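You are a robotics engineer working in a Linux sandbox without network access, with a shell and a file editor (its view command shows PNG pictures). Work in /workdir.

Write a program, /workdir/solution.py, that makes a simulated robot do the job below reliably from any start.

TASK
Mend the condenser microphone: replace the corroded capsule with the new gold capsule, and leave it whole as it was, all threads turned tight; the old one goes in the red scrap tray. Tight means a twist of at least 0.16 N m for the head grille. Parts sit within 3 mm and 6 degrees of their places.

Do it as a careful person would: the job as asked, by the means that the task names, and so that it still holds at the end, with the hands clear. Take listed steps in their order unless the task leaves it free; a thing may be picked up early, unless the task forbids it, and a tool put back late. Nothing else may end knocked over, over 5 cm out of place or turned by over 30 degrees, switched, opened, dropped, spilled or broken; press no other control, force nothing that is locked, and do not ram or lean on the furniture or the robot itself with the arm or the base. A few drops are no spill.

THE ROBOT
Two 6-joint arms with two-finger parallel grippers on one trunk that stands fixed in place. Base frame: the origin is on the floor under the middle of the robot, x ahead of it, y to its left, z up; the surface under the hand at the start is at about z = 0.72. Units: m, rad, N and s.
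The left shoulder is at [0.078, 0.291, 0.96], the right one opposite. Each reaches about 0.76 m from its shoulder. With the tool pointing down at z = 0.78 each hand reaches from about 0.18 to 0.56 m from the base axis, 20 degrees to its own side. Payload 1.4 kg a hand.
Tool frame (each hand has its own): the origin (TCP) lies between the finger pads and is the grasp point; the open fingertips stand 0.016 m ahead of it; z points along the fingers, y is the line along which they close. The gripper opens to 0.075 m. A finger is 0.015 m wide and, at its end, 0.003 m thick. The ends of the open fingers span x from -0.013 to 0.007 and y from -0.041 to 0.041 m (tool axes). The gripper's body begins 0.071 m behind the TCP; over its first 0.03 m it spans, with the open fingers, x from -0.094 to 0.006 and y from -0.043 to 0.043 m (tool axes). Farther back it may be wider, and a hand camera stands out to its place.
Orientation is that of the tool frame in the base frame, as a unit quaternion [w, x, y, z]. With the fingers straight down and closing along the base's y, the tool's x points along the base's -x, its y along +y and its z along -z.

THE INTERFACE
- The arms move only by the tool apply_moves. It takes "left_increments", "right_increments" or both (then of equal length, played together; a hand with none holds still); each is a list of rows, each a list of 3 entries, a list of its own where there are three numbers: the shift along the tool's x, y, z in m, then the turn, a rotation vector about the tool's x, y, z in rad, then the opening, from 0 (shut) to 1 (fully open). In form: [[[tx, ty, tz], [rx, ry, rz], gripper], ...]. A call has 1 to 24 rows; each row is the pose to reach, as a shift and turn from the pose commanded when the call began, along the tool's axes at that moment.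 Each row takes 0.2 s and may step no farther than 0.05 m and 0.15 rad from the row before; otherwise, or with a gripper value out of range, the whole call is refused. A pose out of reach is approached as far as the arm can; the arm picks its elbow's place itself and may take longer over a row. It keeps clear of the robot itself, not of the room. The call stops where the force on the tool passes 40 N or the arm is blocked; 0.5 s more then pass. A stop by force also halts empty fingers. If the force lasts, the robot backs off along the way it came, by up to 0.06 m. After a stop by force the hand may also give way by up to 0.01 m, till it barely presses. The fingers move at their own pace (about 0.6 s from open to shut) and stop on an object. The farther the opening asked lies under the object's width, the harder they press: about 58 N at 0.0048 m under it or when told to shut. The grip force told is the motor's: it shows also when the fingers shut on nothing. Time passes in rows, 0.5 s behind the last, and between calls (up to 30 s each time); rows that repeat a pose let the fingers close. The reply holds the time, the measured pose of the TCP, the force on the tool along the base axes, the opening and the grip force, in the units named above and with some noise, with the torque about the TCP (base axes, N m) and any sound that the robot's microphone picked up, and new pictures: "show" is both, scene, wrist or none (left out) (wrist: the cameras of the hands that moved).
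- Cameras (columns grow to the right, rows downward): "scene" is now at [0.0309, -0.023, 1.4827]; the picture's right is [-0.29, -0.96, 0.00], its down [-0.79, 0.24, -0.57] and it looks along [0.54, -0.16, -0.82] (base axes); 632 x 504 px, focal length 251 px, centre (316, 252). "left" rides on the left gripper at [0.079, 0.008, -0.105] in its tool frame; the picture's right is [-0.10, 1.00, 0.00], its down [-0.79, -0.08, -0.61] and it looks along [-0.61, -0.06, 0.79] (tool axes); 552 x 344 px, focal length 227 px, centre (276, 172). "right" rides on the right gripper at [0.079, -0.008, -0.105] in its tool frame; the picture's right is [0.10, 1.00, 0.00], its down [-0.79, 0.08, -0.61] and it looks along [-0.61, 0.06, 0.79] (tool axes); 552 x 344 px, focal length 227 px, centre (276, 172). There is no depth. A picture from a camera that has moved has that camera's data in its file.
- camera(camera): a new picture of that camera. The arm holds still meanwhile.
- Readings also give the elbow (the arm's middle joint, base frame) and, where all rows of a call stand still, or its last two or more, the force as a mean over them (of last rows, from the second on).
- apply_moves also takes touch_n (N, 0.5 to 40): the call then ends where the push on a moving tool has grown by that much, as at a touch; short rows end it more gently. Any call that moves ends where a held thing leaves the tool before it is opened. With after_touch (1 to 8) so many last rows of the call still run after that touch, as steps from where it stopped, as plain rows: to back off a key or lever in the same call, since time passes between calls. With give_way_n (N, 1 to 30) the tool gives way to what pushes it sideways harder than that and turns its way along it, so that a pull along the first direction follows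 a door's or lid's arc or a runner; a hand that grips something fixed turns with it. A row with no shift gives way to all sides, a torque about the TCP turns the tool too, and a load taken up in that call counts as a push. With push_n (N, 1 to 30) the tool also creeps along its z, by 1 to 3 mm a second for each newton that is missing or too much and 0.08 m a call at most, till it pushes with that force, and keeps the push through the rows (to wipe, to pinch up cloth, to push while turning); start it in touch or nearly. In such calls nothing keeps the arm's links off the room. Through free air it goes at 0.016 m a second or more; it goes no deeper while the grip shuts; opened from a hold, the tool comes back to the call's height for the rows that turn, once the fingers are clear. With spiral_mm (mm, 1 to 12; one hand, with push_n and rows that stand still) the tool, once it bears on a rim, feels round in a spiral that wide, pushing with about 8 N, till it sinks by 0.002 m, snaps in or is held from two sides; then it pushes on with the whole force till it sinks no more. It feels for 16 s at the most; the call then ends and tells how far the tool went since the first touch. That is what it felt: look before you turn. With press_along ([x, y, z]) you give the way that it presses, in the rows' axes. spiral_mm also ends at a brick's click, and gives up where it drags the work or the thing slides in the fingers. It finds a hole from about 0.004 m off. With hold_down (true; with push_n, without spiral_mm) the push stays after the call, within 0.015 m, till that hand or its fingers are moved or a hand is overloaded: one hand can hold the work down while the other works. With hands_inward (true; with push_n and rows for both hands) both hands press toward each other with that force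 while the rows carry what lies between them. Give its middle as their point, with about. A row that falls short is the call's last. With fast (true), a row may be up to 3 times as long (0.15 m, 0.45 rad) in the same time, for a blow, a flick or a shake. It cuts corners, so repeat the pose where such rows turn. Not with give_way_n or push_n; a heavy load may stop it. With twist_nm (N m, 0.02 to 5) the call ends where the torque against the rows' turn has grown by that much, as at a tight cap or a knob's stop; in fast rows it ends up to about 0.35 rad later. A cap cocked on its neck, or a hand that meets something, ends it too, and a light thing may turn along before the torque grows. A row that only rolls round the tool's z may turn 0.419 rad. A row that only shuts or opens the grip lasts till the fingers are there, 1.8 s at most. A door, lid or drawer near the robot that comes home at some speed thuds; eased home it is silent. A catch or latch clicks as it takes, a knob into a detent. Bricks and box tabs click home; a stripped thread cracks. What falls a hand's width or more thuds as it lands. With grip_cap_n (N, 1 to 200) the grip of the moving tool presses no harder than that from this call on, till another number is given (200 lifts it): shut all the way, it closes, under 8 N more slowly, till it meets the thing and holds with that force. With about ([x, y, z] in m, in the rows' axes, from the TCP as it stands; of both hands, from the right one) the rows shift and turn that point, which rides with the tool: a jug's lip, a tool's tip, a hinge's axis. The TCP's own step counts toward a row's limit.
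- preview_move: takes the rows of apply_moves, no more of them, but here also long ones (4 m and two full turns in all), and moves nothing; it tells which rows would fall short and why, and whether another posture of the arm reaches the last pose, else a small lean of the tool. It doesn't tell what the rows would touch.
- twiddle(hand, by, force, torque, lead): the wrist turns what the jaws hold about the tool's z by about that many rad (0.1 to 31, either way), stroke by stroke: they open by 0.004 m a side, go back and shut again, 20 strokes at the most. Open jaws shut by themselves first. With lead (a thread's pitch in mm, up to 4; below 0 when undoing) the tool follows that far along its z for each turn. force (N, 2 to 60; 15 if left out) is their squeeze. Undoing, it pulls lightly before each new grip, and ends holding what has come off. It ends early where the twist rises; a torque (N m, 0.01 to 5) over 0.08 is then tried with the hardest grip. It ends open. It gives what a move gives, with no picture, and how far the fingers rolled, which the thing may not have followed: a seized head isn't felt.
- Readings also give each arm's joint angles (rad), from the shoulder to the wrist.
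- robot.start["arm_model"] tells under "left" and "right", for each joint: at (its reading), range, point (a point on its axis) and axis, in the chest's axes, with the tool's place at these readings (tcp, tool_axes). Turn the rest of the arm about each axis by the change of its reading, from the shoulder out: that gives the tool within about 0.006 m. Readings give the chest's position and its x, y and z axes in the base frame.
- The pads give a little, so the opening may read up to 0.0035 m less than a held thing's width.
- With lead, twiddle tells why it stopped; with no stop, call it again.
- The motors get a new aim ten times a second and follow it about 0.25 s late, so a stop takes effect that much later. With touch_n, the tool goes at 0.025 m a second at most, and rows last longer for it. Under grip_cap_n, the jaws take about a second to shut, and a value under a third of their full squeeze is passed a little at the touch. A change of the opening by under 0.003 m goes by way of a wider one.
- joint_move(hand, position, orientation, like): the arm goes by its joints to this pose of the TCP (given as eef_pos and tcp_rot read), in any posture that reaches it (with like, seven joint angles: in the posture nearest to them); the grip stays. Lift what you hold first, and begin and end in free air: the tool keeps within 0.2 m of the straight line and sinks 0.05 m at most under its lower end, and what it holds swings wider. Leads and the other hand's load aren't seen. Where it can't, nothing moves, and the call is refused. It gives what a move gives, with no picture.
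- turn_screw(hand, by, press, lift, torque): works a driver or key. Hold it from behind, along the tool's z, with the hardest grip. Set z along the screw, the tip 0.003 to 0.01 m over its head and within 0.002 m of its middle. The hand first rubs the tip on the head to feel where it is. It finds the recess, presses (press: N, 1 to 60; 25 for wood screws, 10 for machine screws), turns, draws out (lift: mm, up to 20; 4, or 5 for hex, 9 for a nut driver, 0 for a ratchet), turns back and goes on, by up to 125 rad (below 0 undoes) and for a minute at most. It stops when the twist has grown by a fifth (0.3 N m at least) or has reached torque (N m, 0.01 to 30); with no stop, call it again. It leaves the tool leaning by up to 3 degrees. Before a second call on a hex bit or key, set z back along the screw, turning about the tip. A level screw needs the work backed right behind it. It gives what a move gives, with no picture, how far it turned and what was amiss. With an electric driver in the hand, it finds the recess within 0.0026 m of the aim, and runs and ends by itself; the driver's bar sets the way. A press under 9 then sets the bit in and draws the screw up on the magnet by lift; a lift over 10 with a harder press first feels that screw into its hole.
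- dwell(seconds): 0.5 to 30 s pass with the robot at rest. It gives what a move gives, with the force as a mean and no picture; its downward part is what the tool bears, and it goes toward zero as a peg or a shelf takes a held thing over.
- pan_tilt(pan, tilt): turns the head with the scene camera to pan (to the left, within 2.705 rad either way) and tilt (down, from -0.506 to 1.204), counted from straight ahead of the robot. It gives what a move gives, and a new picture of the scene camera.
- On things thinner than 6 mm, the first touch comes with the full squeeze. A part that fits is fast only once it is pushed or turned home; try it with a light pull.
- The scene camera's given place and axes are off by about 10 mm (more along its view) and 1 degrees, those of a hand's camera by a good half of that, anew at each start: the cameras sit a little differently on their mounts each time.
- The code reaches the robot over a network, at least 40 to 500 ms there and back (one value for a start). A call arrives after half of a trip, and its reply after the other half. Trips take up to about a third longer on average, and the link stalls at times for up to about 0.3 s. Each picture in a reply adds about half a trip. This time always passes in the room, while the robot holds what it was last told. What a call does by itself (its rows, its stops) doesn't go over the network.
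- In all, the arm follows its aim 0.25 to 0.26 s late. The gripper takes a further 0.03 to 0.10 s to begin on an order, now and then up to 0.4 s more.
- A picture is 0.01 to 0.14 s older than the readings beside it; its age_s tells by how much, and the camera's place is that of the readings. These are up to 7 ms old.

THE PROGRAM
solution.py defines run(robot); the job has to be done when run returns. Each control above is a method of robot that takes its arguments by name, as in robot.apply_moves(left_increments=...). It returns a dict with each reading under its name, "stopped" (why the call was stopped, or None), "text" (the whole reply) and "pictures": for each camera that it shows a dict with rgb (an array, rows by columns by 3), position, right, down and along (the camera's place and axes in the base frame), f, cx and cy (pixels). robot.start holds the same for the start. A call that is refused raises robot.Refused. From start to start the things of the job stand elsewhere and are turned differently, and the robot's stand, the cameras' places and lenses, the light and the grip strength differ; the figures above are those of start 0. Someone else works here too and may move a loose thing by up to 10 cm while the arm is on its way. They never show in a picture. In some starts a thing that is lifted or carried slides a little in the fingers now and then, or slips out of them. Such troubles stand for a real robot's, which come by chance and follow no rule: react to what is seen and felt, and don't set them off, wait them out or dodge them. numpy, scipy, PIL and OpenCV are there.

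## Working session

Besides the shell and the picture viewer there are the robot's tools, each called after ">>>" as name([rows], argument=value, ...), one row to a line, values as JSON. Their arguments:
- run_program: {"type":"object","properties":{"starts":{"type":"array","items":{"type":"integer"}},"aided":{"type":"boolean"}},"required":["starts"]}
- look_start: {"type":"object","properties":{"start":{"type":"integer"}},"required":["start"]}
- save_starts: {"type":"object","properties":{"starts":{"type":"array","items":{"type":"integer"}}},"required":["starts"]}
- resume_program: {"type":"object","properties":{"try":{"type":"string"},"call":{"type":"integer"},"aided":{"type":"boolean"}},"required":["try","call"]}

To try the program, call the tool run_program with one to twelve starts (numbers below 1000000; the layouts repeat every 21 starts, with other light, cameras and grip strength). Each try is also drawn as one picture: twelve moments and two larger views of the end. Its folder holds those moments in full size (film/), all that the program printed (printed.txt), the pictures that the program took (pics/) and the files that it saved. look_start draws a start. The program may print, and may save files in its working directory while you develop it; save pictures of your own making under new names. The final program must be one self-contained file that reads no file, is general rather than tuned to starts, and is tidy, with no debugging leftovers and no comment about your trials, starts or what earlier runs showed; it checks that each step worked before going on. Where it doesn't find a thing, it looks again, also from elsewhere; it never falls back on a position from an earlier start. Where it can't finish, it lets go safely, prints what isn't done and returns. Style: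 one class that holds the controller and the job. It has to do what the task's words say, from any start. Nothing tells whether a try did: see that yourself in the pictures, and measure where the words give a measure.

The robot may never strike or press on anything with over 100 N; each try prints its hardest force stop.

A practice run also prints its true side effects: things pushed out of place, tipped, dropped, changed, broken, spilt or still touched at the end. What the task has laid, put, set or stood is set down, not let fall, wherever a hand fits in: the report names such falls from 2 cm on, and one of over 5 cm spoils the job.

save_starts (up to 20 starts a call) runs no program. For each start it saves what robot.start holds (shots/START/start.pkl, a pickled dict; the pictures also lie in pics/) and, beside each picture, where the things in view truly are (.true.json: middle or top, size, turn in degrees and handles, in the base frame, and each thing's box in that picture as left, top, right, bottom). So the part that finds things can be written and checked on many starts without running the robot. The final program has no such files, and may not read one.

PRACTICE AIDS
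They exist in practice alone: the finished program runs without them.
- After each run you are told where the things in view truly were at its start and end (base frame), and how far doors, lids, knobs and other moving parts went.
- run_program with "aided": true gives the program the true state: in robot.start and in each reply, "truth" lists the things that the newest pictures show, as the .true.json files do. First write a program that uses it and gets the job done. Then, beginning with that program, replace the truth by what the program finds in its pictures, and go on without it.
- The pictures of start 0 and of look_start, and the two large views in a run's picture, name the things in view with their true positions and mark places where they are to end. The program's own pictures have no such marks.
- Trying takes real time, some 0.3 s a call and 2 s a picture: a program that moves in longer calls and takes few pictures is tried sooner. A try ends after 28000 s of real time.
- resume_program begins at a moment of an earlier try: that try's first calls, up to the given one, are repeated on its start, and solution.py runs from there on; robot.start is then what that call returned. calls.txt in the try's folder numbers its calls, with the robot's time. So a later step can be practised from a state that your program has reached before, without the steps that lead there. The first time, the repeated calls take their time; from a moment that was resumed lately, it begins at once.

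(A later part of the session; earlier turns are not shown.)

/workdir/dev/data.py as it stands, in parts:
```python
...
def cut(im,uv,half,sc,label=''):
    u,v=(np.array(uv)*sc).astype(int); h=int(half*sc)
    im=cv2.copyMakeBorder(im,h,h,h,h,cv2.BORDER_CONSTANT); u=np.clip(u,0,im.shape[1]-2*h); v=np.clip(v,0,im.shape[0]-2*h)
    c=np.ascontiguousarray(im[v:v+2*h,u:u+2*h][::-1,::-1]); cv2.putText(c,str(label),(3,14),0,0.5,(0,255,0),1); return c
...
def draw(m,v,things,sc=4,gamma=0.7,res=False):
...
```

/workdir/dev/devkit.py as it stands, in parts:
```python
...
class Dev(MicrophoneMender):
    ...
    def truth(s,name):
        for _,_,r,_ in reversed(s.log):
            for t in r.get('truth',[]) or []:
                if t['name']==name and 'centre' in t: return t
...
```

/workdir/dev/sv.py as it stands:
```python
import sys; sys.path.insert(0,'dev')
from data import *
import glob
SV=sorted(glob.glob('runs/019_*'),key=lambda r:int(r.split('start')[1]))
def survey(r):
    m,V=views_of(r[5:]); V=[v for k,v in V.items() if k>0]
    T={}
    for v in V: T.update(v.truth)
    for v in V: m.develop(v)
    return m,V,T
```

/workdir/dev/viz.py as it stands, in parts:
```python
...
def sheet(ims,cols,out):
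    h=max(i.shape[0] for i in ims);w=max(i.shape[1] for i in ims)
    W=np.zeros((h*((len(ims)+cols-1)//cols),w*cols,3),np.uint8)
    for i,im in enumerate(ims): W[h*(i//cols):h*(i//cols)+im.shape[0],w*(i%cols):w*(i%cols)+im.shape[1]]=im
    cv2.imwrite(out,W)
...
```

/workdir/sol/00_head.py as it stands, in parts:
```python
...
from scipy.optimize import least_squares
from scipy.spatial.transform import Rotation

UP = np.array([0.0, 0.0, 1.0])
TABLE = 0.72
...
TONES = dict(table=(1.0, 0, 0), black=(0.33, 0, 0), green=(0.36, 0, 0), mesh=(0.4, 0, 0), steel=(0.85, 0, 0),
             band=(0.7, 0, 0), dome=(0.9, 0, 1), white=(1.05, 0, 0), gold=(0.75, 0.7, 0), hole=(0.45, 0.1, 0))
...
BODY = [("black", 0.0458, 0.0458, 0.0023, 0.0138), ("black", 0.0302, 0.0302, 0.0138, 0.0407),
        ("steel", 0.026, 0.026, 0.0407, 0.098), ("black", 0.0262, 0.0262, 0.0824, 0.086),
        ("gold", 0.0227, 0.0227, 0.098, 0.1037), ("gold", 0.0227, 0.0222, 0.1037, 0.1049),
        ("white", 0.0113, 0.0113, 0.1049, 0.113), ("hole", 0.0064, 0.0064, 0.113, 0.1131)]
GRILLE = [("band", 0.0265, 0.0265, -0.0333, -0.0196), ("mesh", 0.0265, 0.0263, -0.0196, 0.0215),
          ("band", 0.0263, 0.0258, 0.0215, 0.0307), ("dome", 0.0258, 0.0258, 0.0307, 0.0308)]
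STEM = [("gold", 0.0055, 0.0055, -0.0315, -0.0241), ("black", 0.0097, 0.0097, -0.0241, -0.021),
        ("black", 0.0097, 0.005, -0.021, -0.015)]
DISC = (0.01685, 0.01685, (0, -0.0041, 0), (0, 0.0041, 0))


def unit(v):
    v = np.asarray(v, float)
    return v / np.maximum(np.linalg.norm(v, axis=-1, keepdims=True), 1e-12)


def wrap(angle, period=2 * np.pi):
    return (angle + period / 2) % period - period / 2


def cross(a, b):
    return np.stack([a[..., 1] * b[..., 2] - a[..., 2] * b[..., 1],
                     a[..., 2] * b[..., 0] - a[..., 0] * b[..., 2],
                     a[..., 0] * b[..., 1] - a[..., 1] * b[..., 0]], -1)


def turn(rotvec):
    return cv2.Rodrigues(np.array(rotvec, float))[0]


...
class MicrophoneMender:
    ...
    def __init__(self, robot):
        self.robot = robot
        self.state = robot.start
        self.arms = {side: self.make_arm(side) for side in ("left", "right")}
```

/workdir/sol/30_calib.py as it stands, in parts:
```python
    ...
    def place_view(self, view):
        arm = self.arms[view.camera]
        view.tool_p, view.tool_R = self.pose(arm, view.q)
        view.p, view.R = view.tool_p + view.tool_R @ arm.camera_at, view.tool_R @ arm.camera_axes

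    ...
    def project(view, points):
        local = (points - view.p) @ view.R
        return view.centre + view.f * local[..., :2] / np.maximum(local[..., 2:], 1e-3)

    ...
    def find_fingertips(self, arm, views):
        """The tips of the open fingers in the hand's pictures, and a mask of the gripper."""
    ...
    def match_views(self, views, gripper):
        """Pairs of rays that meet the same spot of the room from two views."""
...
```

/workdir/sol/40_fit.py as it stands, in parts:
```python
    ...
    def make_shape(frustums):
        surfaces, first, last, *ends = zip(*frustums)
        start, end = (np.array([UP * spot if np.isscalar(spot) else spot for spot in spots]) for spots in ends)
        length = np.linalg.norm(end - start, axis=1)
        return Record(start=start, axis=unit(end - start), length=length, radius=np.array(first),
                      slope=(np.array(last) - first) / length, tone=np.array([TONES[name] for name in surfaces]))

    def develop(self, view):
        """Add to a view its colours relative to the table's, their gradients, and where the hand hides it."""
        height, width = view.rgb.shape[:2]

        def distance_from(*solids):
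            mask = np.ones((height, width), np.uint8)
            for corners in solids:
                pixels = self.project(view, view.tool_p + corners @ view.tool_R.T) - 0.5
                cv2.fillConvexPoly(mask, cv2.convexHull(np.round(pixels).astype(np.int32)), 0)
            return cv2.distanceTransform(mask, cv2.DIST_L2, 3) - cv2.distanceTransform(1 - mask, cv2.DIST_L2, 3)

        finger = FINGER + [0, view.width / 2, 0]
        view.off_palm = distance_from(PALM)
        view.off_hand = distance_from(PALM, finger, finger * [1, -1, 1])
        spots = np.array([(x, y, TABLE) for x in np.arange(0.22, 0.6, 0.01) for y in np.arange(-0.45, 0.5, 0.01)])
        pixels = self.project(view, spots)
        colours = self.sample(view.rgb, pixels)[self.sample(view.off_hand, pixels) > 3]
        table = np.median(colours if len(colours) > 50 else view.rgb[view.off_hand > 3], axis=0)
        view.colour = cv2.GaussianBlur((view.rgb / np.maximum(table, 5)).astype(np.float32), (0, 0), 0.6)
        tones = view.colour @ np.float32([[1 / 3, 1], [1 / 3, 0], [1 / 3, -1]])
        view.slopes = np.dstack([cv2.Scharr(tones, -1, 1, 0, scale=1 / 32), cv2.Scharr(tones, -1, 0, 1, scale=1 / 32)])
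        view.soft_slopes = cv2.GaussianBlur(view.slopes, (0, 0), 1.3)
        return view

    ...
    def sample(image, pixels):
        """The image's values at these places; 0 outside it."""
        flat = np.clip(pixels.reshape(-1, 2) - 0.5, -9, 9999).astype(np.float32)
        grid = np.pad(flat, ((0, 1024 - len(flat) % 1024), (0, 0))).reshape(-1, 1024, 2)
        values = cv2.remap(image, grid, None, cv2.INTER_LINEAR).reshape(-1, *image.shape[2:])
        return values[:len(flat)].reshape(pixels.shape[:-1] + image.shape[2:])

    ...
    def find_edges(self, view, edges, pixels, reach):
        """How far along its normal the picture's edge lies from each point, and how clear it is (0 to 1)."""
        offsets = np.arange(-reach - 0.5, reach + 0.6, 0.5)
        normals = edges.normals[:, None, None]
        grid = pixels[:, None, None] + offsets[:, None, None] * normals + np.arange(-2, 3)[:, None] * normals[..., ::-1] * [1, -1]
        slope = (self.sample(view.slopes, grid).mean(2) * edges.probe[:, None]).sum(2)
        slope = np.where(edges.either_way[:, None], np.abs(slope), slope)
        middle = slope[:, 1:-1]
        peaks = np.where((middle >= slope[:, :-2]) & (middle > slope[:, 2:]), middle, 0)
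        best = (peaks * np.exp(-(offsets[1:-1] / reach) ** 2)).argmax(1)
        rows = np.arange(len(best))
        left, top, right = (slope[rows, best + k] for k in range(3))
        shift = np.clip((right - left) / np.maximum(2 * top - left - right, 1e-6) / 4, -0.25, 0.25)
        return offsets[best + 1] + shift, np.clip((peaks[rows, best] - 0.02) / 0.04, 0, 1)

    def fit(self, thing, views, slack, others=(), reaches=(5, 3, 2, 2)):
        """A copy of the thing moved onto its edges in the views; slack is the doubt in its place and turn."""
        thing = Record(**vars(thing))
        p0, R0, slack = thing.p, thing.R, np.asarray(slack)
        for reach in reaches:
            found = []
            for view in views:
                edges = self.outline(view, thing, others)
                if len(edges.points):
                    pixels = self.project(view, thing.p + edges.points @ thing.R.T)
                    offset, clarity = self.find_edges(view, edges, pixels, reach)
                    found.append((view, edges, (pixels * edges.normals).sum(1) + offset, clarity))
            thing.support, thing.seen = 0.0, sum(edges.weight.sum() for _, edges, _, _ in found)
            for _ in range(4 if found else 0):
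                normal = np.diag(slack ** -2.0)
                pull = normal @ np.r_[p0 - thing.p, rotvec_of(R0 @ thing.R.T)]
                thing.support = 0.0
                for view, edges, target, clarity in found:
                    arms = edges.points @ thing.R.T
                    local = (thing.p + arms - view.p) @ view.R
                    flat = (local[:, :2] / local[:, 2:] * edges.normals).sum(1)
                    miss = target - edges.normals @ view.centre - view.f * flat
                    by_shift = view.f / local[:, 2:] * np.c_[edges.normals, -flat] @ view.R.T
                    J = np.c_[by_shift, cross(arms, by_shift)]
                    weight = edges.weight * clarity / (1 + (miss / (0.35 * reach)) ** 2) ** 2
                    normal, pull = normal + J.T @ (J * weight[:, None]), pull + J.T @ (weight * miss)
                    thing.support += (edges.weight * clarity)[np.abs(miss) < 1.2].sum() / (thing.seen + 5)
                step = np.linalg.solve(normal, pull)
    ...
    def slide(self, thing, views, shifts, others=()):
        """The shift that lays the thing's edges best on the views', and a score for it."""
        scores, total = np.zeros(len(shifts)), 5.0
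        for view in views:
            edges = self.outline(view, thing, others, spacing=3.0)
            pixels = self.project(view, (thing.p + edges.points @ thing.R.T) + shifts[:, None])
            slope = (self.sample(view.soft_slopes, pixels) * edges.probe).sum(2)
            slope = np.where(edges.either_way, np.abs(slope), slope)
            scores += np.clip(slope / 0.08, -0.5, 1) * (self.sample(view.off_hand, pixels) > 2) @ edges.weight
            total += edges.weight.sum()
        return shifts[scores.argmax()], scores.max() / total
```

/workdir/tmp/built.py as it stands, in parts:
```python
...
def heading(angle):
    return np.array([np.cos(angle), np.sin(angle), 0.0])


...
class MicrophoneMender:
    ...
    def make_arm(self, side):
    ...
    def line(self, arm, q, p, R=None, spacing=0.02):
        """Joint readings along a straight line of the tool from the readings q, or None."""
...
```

View /workdir/tmp/a.png

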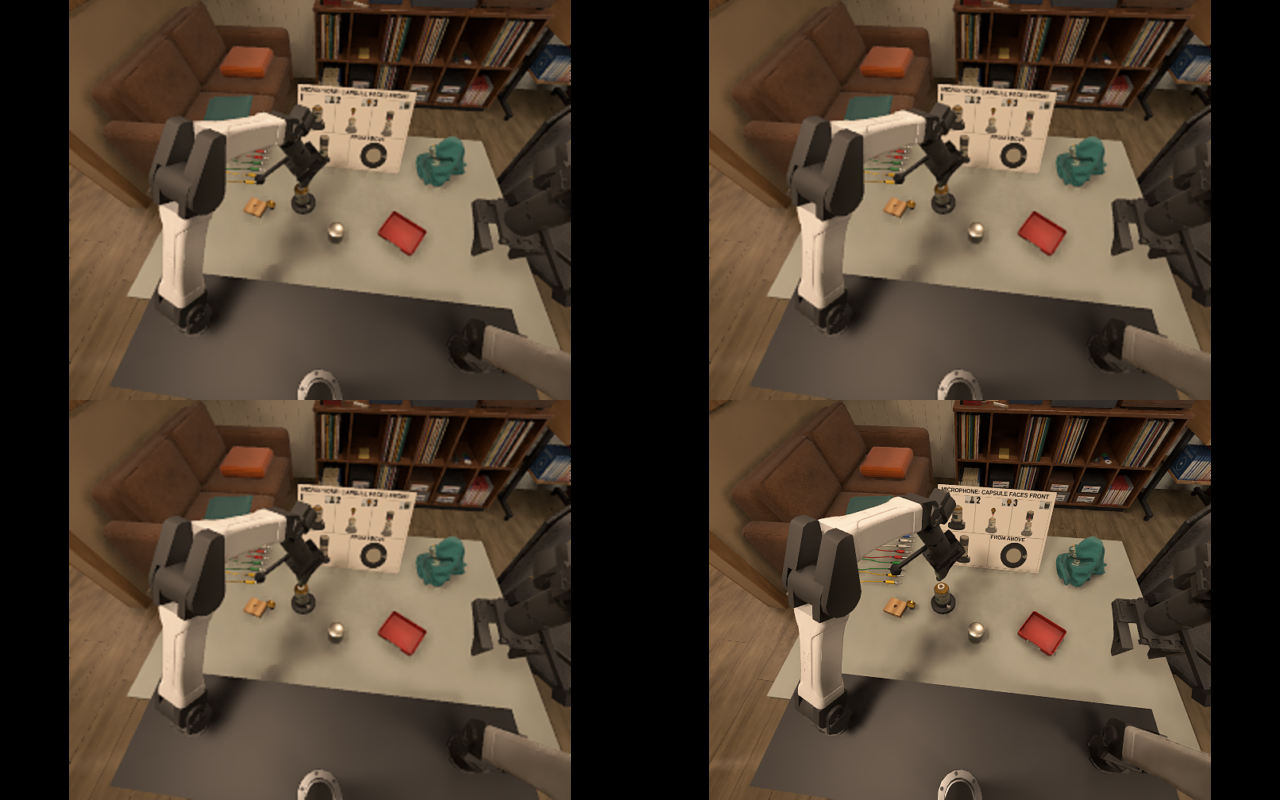

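```bash
cd /workdir; python - <<'E'
import re
p='sol/00_head.py'; s=open(p).read()
s=s.replace('''DISC = (0.01685, 0.01685, (0, -0.0041, 0), (0, 0.0041, 0))
''','''DISC = (0.01685, 0.01685, (0, -0.0041, 0), (0, 0.0041, 0))
# Heights over the table of the middles of the screwed-down grille and of the seated capsule's disc.
GRILLE_SEAT, CAPSULE_SEAT = 0.1313, 0.1378
WHOLE = BODY[:4] + [(name, first, last, low + GRILLE_SEAT, high + GRILLE_SEAT) for name, first, last, low, high in GRILLE]
# Ways to rest on the table: height of the thing's origin, its tilt, and how many headings look different.
CAPSULE_RESTS = [(0.0317, (0, 0, 0), 8), (0.0063, (1.70, 0, 0), 16), (0.01685, (0, 1.21, 0), 16)]
GRILLE_RESTS = [(0.0333, (0, 0, 0), 1), (0.0265, (np.pi / 2, 0, 0), 16), (0.0333, (np.pi, 0, 0), 1)]
TRAY = np.array([0.13, 0.11, 0.025])

CELL = 0.004
GRID = np.stack(np.meshgrid(np.arange(0.16, 0.8, CELL), np.arange(-0.56, 0.68, CELL), [0.0], indexing="ij"), -1)[:, :, 0]
''')
s=s.replace('''def cross(a, b):''','''def ramp(value, zero, one):
    return np.clip((value - zero) / (one - zero), 0, 1)


def lattice(*axes):
    return np.stack(np.meshgrid(*axes, indexing="ij"), -1).reshape(-1, len(axes))


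def cross(a, b):''')
s=s.replace('''from scipy.spatial.transform''','''from scipy.spatial import cKDTree
from scipy.spatial.transform''')
s=s.replace('''        self.arms = {side: self.make_arm(side) for side in ("left", "right")}
''','''        self.arms = {side: self.make_arm(side) for side in ("left", "right")}
        self.mic = self.make_thing("microphone", WHOLE, "dark", [(0.0, (0, 0, 0), 1)], heart=0.012)
        self.grille = self.make_thing("grille", GRILLE, "dark", GRILLE_RESTS)
        self.old = self.make_thing("corroded capsule", STEM + [("green",) + DISC], "dark", CAPSULE_RESTS)
        self.gold = self.make_thing("gold capsule", STEM + [("gold",) + DISC], "gold", CAPSULE_RESTS)
        self.tray = Record(name="scrap tray", p=None, R=None)
        self.level = TABLE
        self.table = np.ones(GRID.shape[:2], bool)
        self.clutter = np.zeros((0, 3))
''')
open(p,'w').write(s)

p='sol/40_fit.py'; s=open(p).read()
s=s.replace('''        length = np.linalg.norm(end - start, axis=1)
        return Record(start=start, axis=unit(end - start), length=length, radius=np.array(first),
                      slope=(np.array(last) - first) / length, tone=np.array([TONES[name] for name in surfaces]))
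''','''        length, axes = np.linalg.norm(end - start, axis=1), unit(end - start)
        skin = []
        for a, b, axis, near, far in zip(start, end, axes, first, last):
            across = unit(cross(axis, np.array([1.0, 0, 0])))
            for share in np.linspace(0, 1, 2 + int(np.linalg.norm(b - a) / 0.012)):
                radius = near + (far - near) * share
                skin += [a + (b - a) * share + turn(axis * angle) @ across * radius
                         for angle in np.linspace(0, 2 * np.pi, 8 if radius < 0.012 else 20, endpoint=False)]
        return Record(start=start, axis=axes, length=length, radius=np.array(first), skin=np.array(skin),
                      slope=(np.array(last) - first) / length, tone=np.array([TONES[name] for name in surfaces]))

    def make_thing(self, name, frustums, stain, rests, heart=0.0):
        """heart is the height over its origin at which the thing shows its stain best."""
        return Record(name=name, shape=self.make_shape(frustums), stain=stain, rests=rests, heart=heart,
                      p=None, R=None, on="table")
''')
s=s.replace('''        slope = (self.sample(view.slopes, grid).mean(2)''','''        slope = (self.sample(view.soft_slopes if reach > 3 else view.slopes, grid).mean(2)''')
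s=s.replace("view.soft_slopes = cv2.GaussianBlur(view.slopes, (0, 0), 1.3)","view.soft_slopes = 1.5 * cv2.GaussianBlur(view.slopes, (0, 0), 1.3)")
s=s.replace("np.clip(slope / 0.08, -0.5, 1)","np.clip(slope / 0.1, -0.5, 1)")
open(p,'w').write(s)

p='sol/30_calib.py'; s=open(p).read()
s=s.replace('''            for view in views:
                self.place_view(view)
        return agreeing
''','''            for view in views:
                self.place_view(view)
            arm.landmarks = np.vstack([self.triangulate(views[a], views[b], ra, rb) for a, b, ra, rb in matches])
        return agreeing

    @staticmethod
    def triangulate(first, second, first_rays, second_rays):
        """The spots where well separated pairs of rays meet."""
        a, b, base = first_rays @ first.R.T, second_rays @ second.R.T, second.p - first.p
        normal = cross(a, b)
        size = np.linalg.norm(normal, axis=1) + 1e-9
        depth = (cross(base, b) * normal).sum(1) / size ** 2
        return (first.p + depth[:, None] * a)[(size > 0.15) & (depth > 0.05) & (np.abs(normal @ base) < 0.003 * size)]
''')
open(p,'w').write(s)
E
cat > sol/50_find.py <<'E'

    # ------------------------------------------------------------------ finding things

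    def others(self, *these):
        return [thing for thing in (self.mic, self.grille, self.old, self.gold)
                if thing.p is not None and all(thing is not one for one in these)]

    @staticmethod
    def stain(name, colour):
        """How well colours (relative to the table's) fit the name, from 0 to 1."""
        r, g, b = np.moveaxis(colour, -1, 0)
        yellow, red, light = (r - b) / (r + b + 0.2), (r - g) / (r + g + 0.2), (r + g + b) / 3
        if name == "gold":
            return ramp(yellow, 0.27, 0.42) * ramp(red, 0.28, 0.2)
        if name == "red":
            return ramp(red, 0.18, 0.28)
        if name == "dark":
            return ramp(light, 0.7, 0.5) * ramp(np.abs(yellow), 0.25, 0.15) * ramp(red, 0.2, 0.1)
        return ramp(light, 0.45, 0.6) * ramp(np.abs(yellow), 0.14, 0.08)

    def stain_map(self, name, views, height, others):
        """The stain on the level plane at this height over the table, and how many views show each cell."""
        total, count = np.zeros(GRID.shape[:2]), np.zeros(GRID.shape[:2])
        for view in views:
            clear = (view.off_hand > 3).astype(np.uint8)
            for thing in others:
                skin = thing.p + thing.shape.skin @ thing.R.T
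                if ((skin - view.p) @ view.R[:, 2]).min() > 0.02:
                    cv2.fillConvexPoly(clear, cv2.convexHull(self.project(view, skin).astype(np.int32)), 0)
            pixels = self.project(view, GRID + UP * (self.level + height))
            seen = self.sample(cv2.erode(clear, np.ones((5, 5), np.uint8)), pixels) > 0
            total += seen * self.stain(name, self.sample(view.colour, pixels))
            count += seen
        return total / np.maximum(count, 1), count

    def shows(self, view, spot, margin=8):
        pixel = self.project(view, spot)
        inside = np.all((pixel > margin) & (pixel < 2 * view.centre - margin))
        return inside and self.sample(view.off_hand, pixel[None])[0] > margin / 2

    def snap_to(self, guess, views, others, reach):
        """Slide a guess over the table onto its edges; returns the score."""
        step = max(1.6 * min(np.linalg.norm(view.p - guess.p) / view.f for view in views), reach / 14)
        marks = np.arange(-reach, reach + step, step)
        shift, score = self.slide(guess, views, lattice(marks, marks, [0.0]), others)
        guess.p = guess.p + shift
        return score

    def search(self, thing, views, near=None):
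        """The best match of a loose thing on the table, in any way that it can rest; None if it is not there."""
        others, guesses = self.others(thing), []
        wanted = self.table if near is None else np.linalg.norm(GRID - near * [1, 1, 0], axis=2) < 0.16
        for height, tilt, headings in thing.rests:
            share, count = self.stain_map(thing.stain, views, height + thing.heart, others)
            size = np.median(np.linalg.norm(thing.shape.skin[:, :2], axis=1)) / CELL / 2
            score = ndimage.gaussian_filter(share * count / (count + 0.15 * len(views)), size) * wanted
            peaks = np.argwhere((score == ndimage.maximum_filter(score, 9)) & (score > max(0.15, 0.5 * score.max())))
            for peak in sorted(map(tuple, peaks), key=lambda peak: -score[peak])[:4]:
                spot = GRID[peak] + UP * (self.level + height)
                close = sorted((view for view in views if self.shows(view, spot)),
                               key=lambda view: np.linalg.norm(view.p - spot))[:5]
                for yaw in np.arange(headings if close else 0) * np.pi / 8:
                    guess = Record(shape=thing.shape, p=spot, R=turn(UP * yaw) @ turn(tilt), views=close)
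                    guess.score = self.snap_to(guess, close, others, 4 * size * CELL)
                    guesses.append(guess)
        guesses.sort(key=lambda guess: -guess.score)
        fits = [self.fit(guess, guess.views, [0.01, 0.01, 0.001, 0.01, 0.01, 0.3], others) for guess in guesses[:6]]
        for fit in fits:
            pixels = [self.project(view, fit.p + UP * thing.heart + lattice(*[[-0.002, 0.002]] * 3)) for view in fit.views]
            stain = max(self.stain(thing.stain, self.sample(view.colour, spots)).max() for view, spots in zip(fit.views, pixels))
            fit.score = fit.support * (0.5 + 0.5 * stain)
        best = max(fits, key=lambda fit: fit.score, default=None)
        return best if best and best.score > 0.5 else None

    def search_tray(self, views):
        """Update the tray's place from as much of it as the views show; False if that is too little."""
        share, count = self.stain_map("red", views, TRAY[2] / 2, self.others())
        evidence = ((2 * share - 1) * (count > 0)).astype(np.float32)
        marks, best = np.arange(-24, 25) * CELL, Record(score=0.25)
        drift = 0 if self.tray.p is None else 0.3 * np.linalg.norm(GRID - self.tray.p * [1, 1, 0], axis=2)
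        for yaw in np.arange(24) * np.pi / 24:
            local = np.abs(lattice(marks, marks, [0.0]) @ turn(UP * yaw))
            inside = np.all(local < TRAY / 2 + 0.004, axis=1).reshape(len(marks), -1).astype(np.float32)
            score = cv2.GaussianBlur(cv2.filter2D(evidence, -1, inside / inside.sum()), (0, 0), 1.5) - drift
            if score.max() > best.score:
                best = Record(score=score.max(), p=GRID.reshape(-1, 3)[score.argmax()] + UP * self.level, R=turn(UP * yaw))
        if best.score > 0.25:
            self.tray.p, self.tray.R = best.p, best.R
        return best.score > 0.25

    def read_badge(self, views):
        """The heading that the microphone's front badge faces, or None."""
        angles = np.radians(np.arange(0, 360, 1.0))
        outward = np.c_[np.cos(angles), np.sin(angles), 0 * angles]
        dark, weights = np.zeros(360), np.zeros(360)
        for view in views:
            mic = self.fit(self.mic, [view], [0.003] * 3 + [0.008] * 3, self.others(self.mic))
            spots = mic.p + (0.026 * outward[:, None] + np.linspace(0.053, 0.063, 6)[:, None] * UP) @ mic.R.T
            pixels, plain = self.project(view, spots), self.project(view, spots[:, 0] + 0.022 * mic.R[:, 2])
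            facing = (unit(view.p - spots[:, 0]) * outward).sum(1)
            weight = ramp(facing, 0.25, 0.6) * (self.sample(view.off_hand, pixels).min(1) > 3) * (mic.support > 0.6)
            weight = weight * (self.sample(view.off_hand, plain) > 3) / np.linalg.norm(view.p - mic.p) ** 2
            shade = self.sample(view.colour[..., 0], pixels).mean(1) / (self.sample(view.colour[..., 0], plain) + 0.02)
            dark, weights = dark + weight * ramp(shade, 0.9, 0.6), weights + weight
        dark = np.where(weights > 0, dark / (weights + 1e-9), 0.0)
        centre = ndimage.uniform_filter1d(dark, 50, mode="wrap").argmax()
        window = (centre + np.arange(-42, 43)) % 360
        if weights[window[8:-8]].min() == 0 or not 30 < dark[window].sum() < 75:
            return None
        return np.radians(centre + np.average(np.arange(-42, 43), weights=dark[window]))

    def map_table(self, arm, views):
        """Note the table's extent and all that stands on it besides the things of the job."""
        share, count = self.stain_map("plain", views, 0.005, self.others())
        labels, _ = ndimage.label((share > 0.6) & (count > 0))
        plain = labels == np.bincount(labels.ravel())[1:].argmax() + 1
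        extent = np.zeros(plain.shape, np.uint8)
        cv2.fillConvexPoly(extent, cv2.convexHull(np.argwhere(plain)[:, ::-1].astype(np.int32)), 1)
        self.table = extent > 0
        low = GRID[ndimage.binary_erosion(self.table, iterations=2) & (share < 0.35) & (count > 1)] + UP * (self.level + 0.018)
        tall = arm.landmarks[np.all((arm.landmarks > (0.3, -0.5, self.level + 0.03)) & (arm.landmarks < (0.9, 0.6, 1.05)), axis=1)]
        tall = np.unique(np.round(tall / 0.01), axis=0) * 0.01
        tall = tall[cKDTree(tall).query(tall, 5)[0][:, -1] < 0.03] if len(tall) > 5 else tall
        self.clutter = np.vstack([low, tall])
        for thing, radius in ((self.mic, 0.056), (self.gold, 0.026), (self.tray, 0.11)):
            if thing.p is not None:
                self.clutter = self.clutter[np.linalg.norm((self.clutter - thing.p)[:, :2], axis=1) > radius]
E
cat > tmp/t3.py <<'E'
import sys; sys.path.insert(0,'dev')
from sv import *
import time,os
ims=[]
for r in SV:
    m,V,T=survey(r); L=m.arms['left']
    f=f'tmp/lm_{r[9:]}.pkl'
    if not os.path.exists(f):
        ma=m.match_views(V,m.find_fingertips(L,V)[1]); pickle.dump(np.vstack([m.triangulate(V[a],V[b],ra,rb) for a,b,ra,rb in ma]),open(f,'wb'))
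    L.landmarks=pickle.load(open(f,'rb'))
    t=time.time(); a=m.search(m.mic,V); t1=time.time()-t
    if a is None: print(r,'no mic'); continue
    a=m.fit(a,a.views,[.01,.01,.01,.005,.005,.01]); m.mic.p,m.mic.R=a.p,a.R; m.level=a.p[2]
    tm=np.array(T['microphone body']['centre'])*[1,1,0]+[0,0,.72]
    b=m.read_badge(V); ok=m.search_tray(V)
    t=time.time(); g=m.search(m.gold,V); t2=time.time()-t
    print(r[9:],'mic',((a.p-tm)*1000).round(1),round(a.support,2),'badge',None if b is None else round(np.degrees(wrap(b-np.radians(T['microphone body']['yaw']-90))),1),
      'tray',ok,((m.tray.p-T['red scrap tray']['centre'])[:2]*1000).round(),round(wrap(np.degrees(np.arctan2(m.tray.R[1,0],m.tray.R[0,0]))-T['red scrap tray']['yaw'],180)),end=' ')
    if g is None: print('no gold'); continue
    m.gold.p,m.gold.R=g.p,g.R
    print('gold',((g.p-g.R[:,2]*0.0075-T['gold capsule']['centre'])*1000).round(1),round(g.support,2),round(g.score,2),'yaw',round(wrap(np.degrees(np.arctan2(g.R[1,0],g.R[0,0]))-T['gold capsule']['yaw'],180),1),'tilt',round(np.degrees(np.arccos(g.R[2,2]))),f't {t1:.1f} {t2:.1f}')
    m.map_table(L,V)
    im=np.zeros(GRID.shape[:2]+(3,),np.uint8); im[m.table]=120; im=cv2.resize(im,None,fx=2,fy=2,interpolation=0)
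    px=lambda p:(int((p[1]+0.56)/CELL*2),int((p[0]-0.16)/CELL*2))
    for p in m.clutter: cv2.circle(im,px(p),1,(0,int(min(255,(p[2]-0.72)*1000)),255) if p[2]>0.75 else (255,0,0),-1)
    for p,rr in ((m.mic.p,.046),(m.gold.p,.017),(m.tray.p,.05)): cv2.circle(im,px(p),int(rr/CELL*2),(0,255,0),1)
    ims.append(im[::-1,::-1])
viz.sheet(ims,3,'tmp/a.png')
E
python tmp/t3.py
```

```text
start0 mic [11.7  4.7 -2.5] 0.82 badge 9.2 tray True [19.  1.] 4 gold [12.1  6.  -2.5] 0.75 0.75 yaw -0.6 tilt 0 t 0.9 1.8
start1 mic [-9.2  1.9 -2.5] 0.73 badge -0.1 tray True [-1. -2.] 4 gold [-9.9  2.3 -3.3] 0.74 0.74 yaw -0.9 tilt 0 t 0.8 2.1
start3 mic [-1.3  3.8 -5.8] 0.74 badge 0.4 tray True [4. 2.] 1 gold [-2.6  2.  -5.8] 0.86 0.86 yaw 0.5 tilt 0 t 0.9 1.8
start5 mic [-20.5 -12.    1.1] 0.81 badge 2.2 tray True [-23. -14.] -2 gold [-21.8 -12.2   1.5] 0.77 0.77 yaw 9.2 tilt 0 t 1.1 2.1
start6 mic [ 1.8  7.1 -5.7] 0.78 badge 5.3 tray True [10.  2.] -1 gold [ 1.1  7.  -5.8] 0.75 0.75 yaw 0.7 tilt 0 t 0.7 1.8
start10 mic [ -0.3  -8.7 -10.7] 0.75 badge 0.9 tray True [  3. -17.] 5 gold [ 0.2 -9.3 -9.2] 0.78 0.78 yaw -0.0 tilt 0 t 0.8 1.9
start14 mic [-14.5  -5.5   1.1] 0.8 badge None tray True [-14.  -9.] 2 gold [-15.9  -6.    1.5] 0.73 0.73 yaw -5.1 tilt 98 t 0.9 2.4
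start15 mic [15.9 -0.4 -8.7] 0.76 badge -0.9 tray True [20. -8.] 2 gold [15.1  0.6 -6.4] 0.76 0.76 yaw 1.5 tilt 0 t 0.9 1.5
start19 mic [-8.5 -0.4 -8.4] 0.69 badge -0.6 tray True [-4. -6.] -2 gold [-9.6  0.2 -4.4] 0.88 0.88 yaw 0.7 tilt 0 t 0.9 2.3
start20 mic [-17.8   1.8   0.9] 0.9 badge -0.7 tray True [-12.  -4.] 2 gold [-19.9   0.8   0.5] 0.88 0.88 yaw 0.9 tilt 0 t 0.9 2.2
start26 mic [-20.8 -11.2   3. ] 0.72 badge -0.8 tray True [-23. -14.] -2 gold [-22.3 -11.    3.2] 0.67 0.67 yaw -10.5 tilt 0 t 1.1 2.3
start27 mic [ 0.6  7.5 -4.8] 0.69 badge 5.4 tray True [10.  2.] -1 gold [-0.5  6.7 -4.5] 0.74 0.74 yaw -2.1 tilt 0 t 0.6 1.5
```

View /workdir/tmp/a.png

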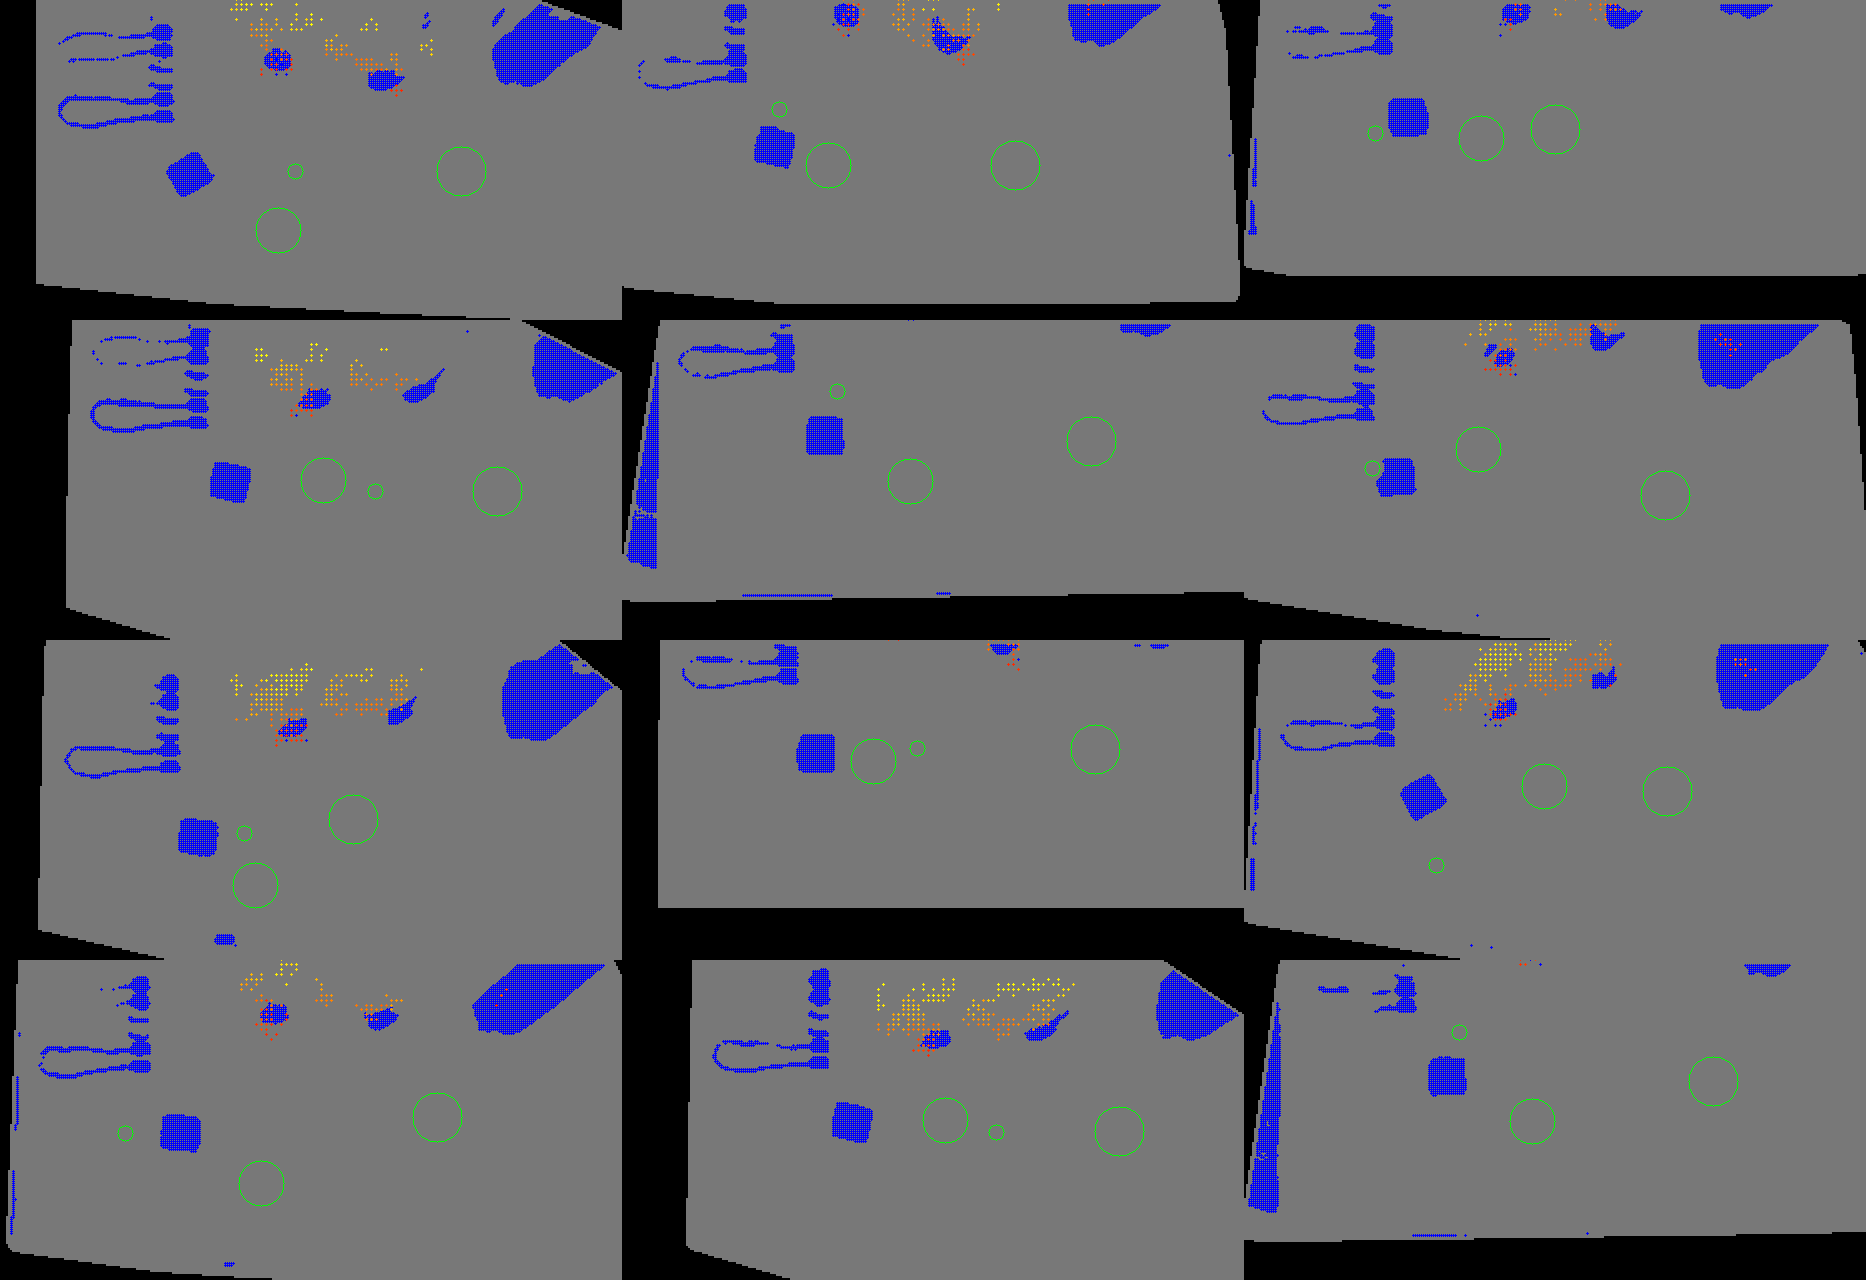

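```bash
cd /workdir; cat > tmp/t4.py <<'E'
import sys; sys.path.insert(0,'dev')
from sv import *
ims=[]
for r in SV:
    m,V,T=survey(r); L=m.arms['left']
    a=m.search(m.mic,V); a=m.fit(a,a.views,[.01,.01,.01,.005,.005,.01]); m.mic.p,m.mic.R=a.p,a.R; m.level=a.p[2]
    tm=np.array(T['microphone body']['centre'])*[1,1,0]+[0,0,.72]
    E=[]; row=[]
    for v in V:
        f=m.fit(m.mic,[v],[.005]*3+[.005]*3)
        if f.support>0.7 and f.seen>120:
            E.append((f.p+0.08*f.R[:,2]-tm-[0,0,.08])*1000)
            an=np.radians(T['microphone body']['yaw']-90+np.arange(-90,90,1.0)); o=np.c_[np.cos(an),np.sin(an),0*an]
            sp=f.p+(0.026*o[None]+np.linspace(0.095,0.035,130)[:,None,None]*UP)@f.R.T
            im=np.clip(m.sample(v.colour,m.project(v,sp))[...,::-1]*200,0,255).astype(np.uint8).copy()
            im[:,(unit(v.p-sp[0])*o).sum(1)<0.1]=0; im[:6,90]=(0,0,255); cv2.putText(im,r[9:],(2,10),0,0.35,(0,255,0)); row.append(im)
    ims+=(row+[np.zeros((130,180,3),np.uint8)]*9)[:9]
    E=np.array(E); print(r,len(E),E.mean(0).round(1),E.std(0).round(1))
viz.sheet(ims,9,'tmp/a.png')
E
python tmp/t4.py
```

```text
runs/019_start0 6 [12.5  4.  -2.8] [0.8 1.5 1. ]
runs/019_start1 9 [-6.7  1.9 -3.6] [0.5 1.4 1.1]
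runs/019_start3 11 [-0.3  3.5 -6. ] [0.8 1.6 1.2]
runs/019_start5 10 [-20.  -10.3   1.5] [0.9 1.4 1.5]
runs/019_start6 11 [ 3.1  6.1 -4.6] [0.9 1.5 1.5]
runs/019_start10 12 [  1.7  -7.3 -10.4] [0.6 1.8 1.3]
runs/019_start14 6 [-13.3  -5.7   0.1] [0.5 1.5 0.6]
runs/019_start15 12 [14.6  0.2 -6.6] [0.9 1.7 1.2]
runs/019_start19 12 [-7.   0.8 -8.6] [0.8 1.9 1.2]
runs/019_start20 7 [-16.3   1.2   0.2] [0.4 1.4 0.7]
runs/019_start26 10 [-19.3 -11.    2.2] [0.9 2.6 1.5]
runs/019_start27 12 [ 3.4  5.6 -5.5] [0.8 1.9 1.6]
```

View /workdir/tmp/a.png

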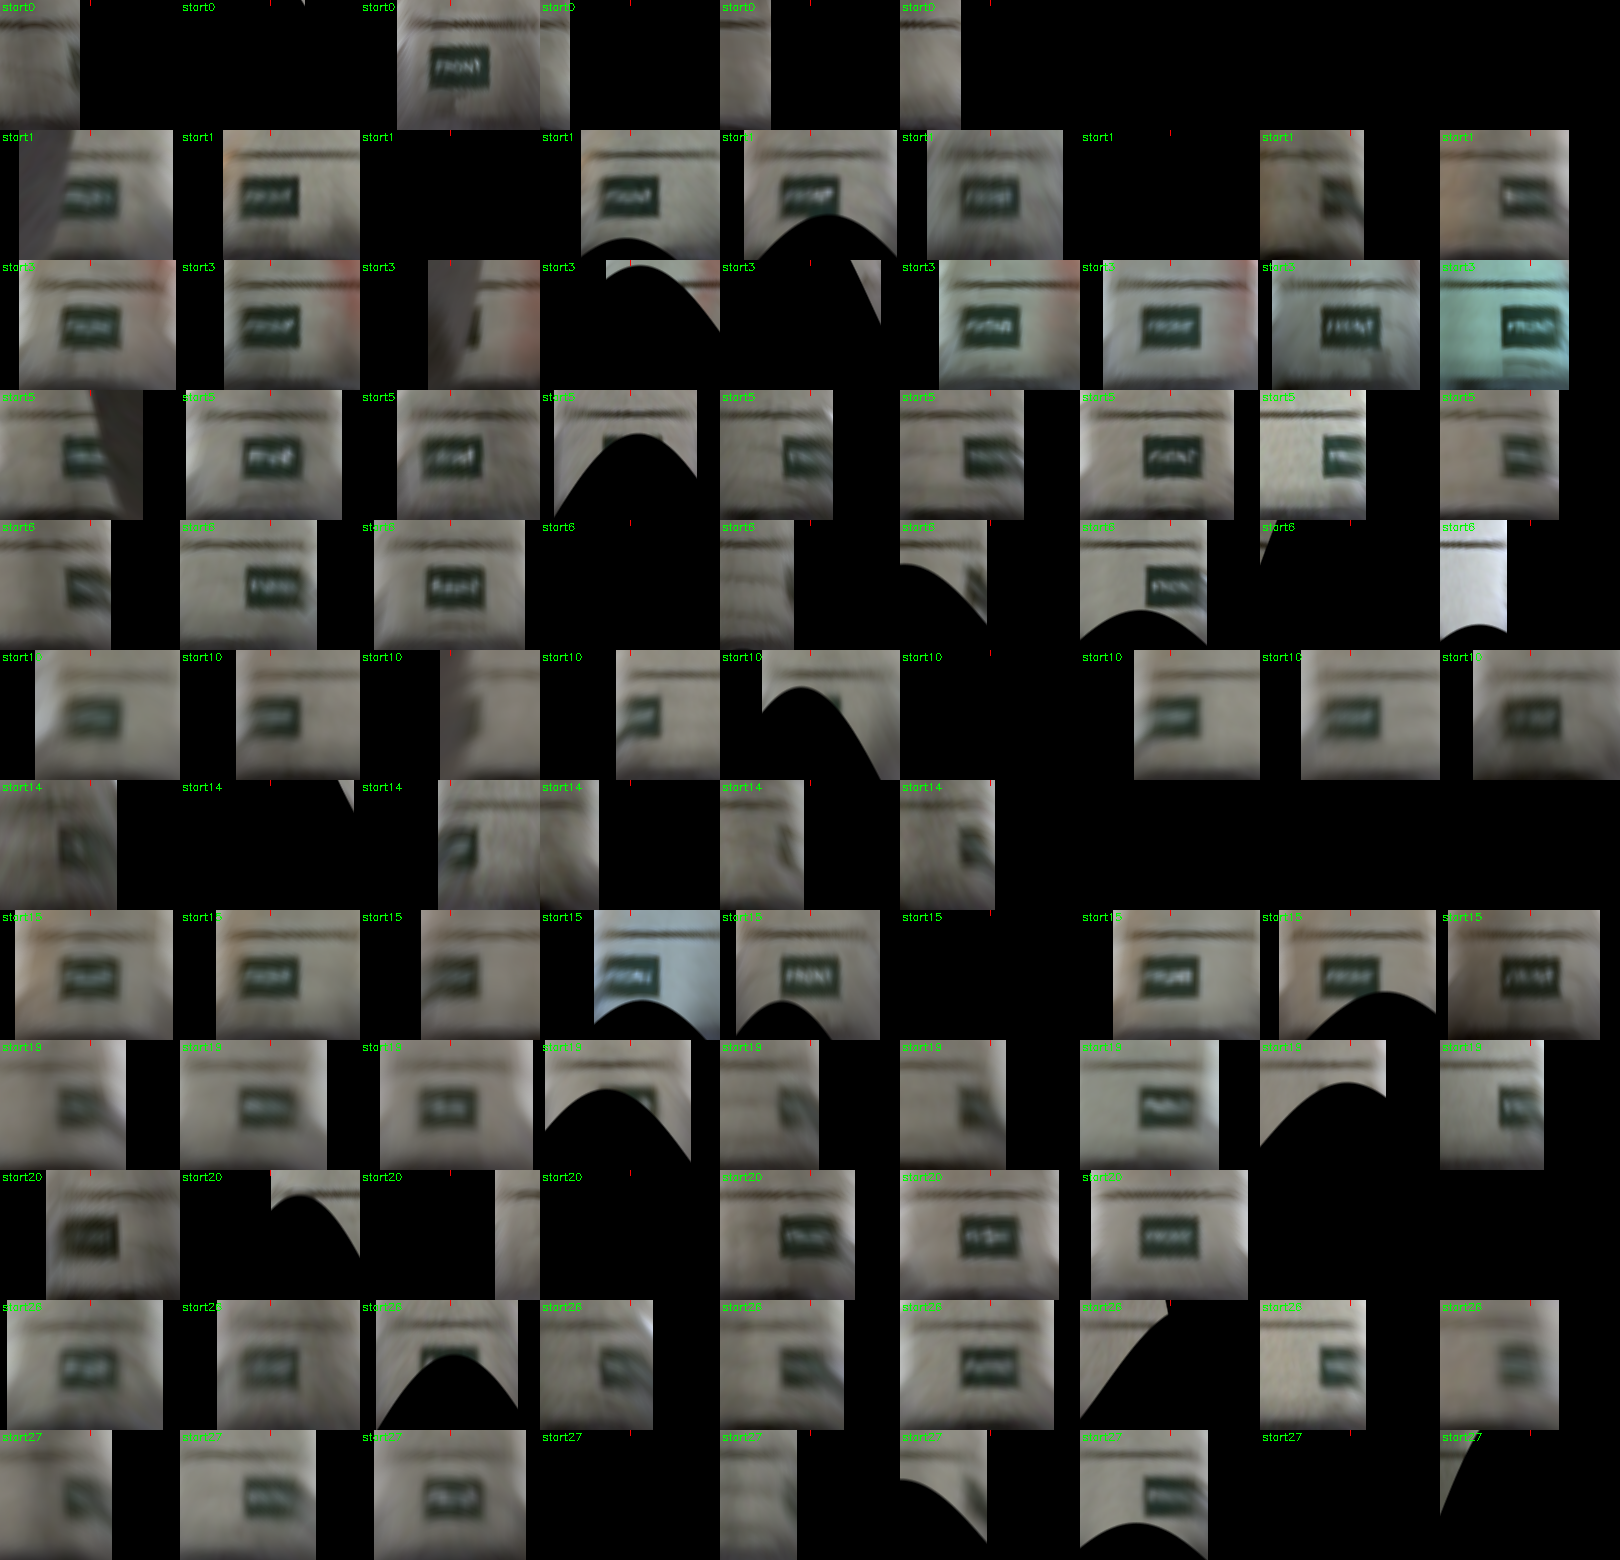

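```bash
cd /workdir; cat > tmp/t5.py <<'E'
import sys; sys.path.insert(0,'dev')
from sv import *
ims=[]
for r in [SV[0],SV[4],SV[1],SV[7]]:
    m,V,T=survey(r); L=m.arms['left']
    a=m.search(m.mic,V); a=m.fit(a,a.views,[.01,.01,.01,.005,.005,.01]); m.mic.p,m.mic.R=a.p,a.R; m.level=a.p[2]
    print(r,[ (v.n,v.truth['microphone body']['yaw']) for v in V if 'microphone body' in v.truth])
    an=np.radians(T['microphone body']['yaw']-90); o=heading(an); row=[]
    for v in sorted(V,key=lambda v:-unit(v.p-a.p)@o):
        f=m.fit(m.mic,[v],[.005]*3+[.005]*3)
        if f.support>0.7 and f.seen>120 and len(row)<4:
            im=draw(m,v,[f],5)
            for b in (-0.5,0,0.5,np.pi/2): viz.line(im,m.project(v,f.p+(0.026*heading(an+b)+np.array([[0.03],[0.08]])*UP)@f.R.T),5,(0,0,255))
            row.append(cut(im,m.project(v,f.p+0.06*UP),40,5,r[9:]))
    ims+=row
viz.sheet(ims,4,'tmp/a.png')
E
python tmp/t5.py
```

```text
runs/019_start0 [(2, -42.0), (3, -42.0), (4, -42.0), (5, -42.0), (6, -42.0), (7, -42.0), (8, -42.0), (9, -42.0), (10, -42.0), (11, -42.0), (12, -42.0), (13, -42.0), (14, -42.0)]
runs/019_start6 [(2, -58.0), (3, -58.0), (4, -58.0), (5, -58.0), (6, -58.0), (7, -58.0), (8, -58.0), (9, -58.0), (10, -58.0), (11, -58.0), (12, -58.0), (13, -58.0), (14, -58.0)]
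runs/019_start1 [(2, -90.0), (3, -90.0), (4, -90.0), (5, -90.0), (6, -90.0), (7, -90.0), (8, -90.0), (9, -90.0), (10, -90.0), (11, -90.0), (12, -90.0), (13, -90.0), (14, -90.0)]
runs/019_start15 [(2, -103.0), (3, -103.0), (4, -103.0), (5, -103.0), (6, -103.0), (7, -103.0), (8, -103.0), (9, -103.0), (10, -103.0), (11, -103.0), (12, -103.0), (13, -103.0), (14, -103.0)]
```

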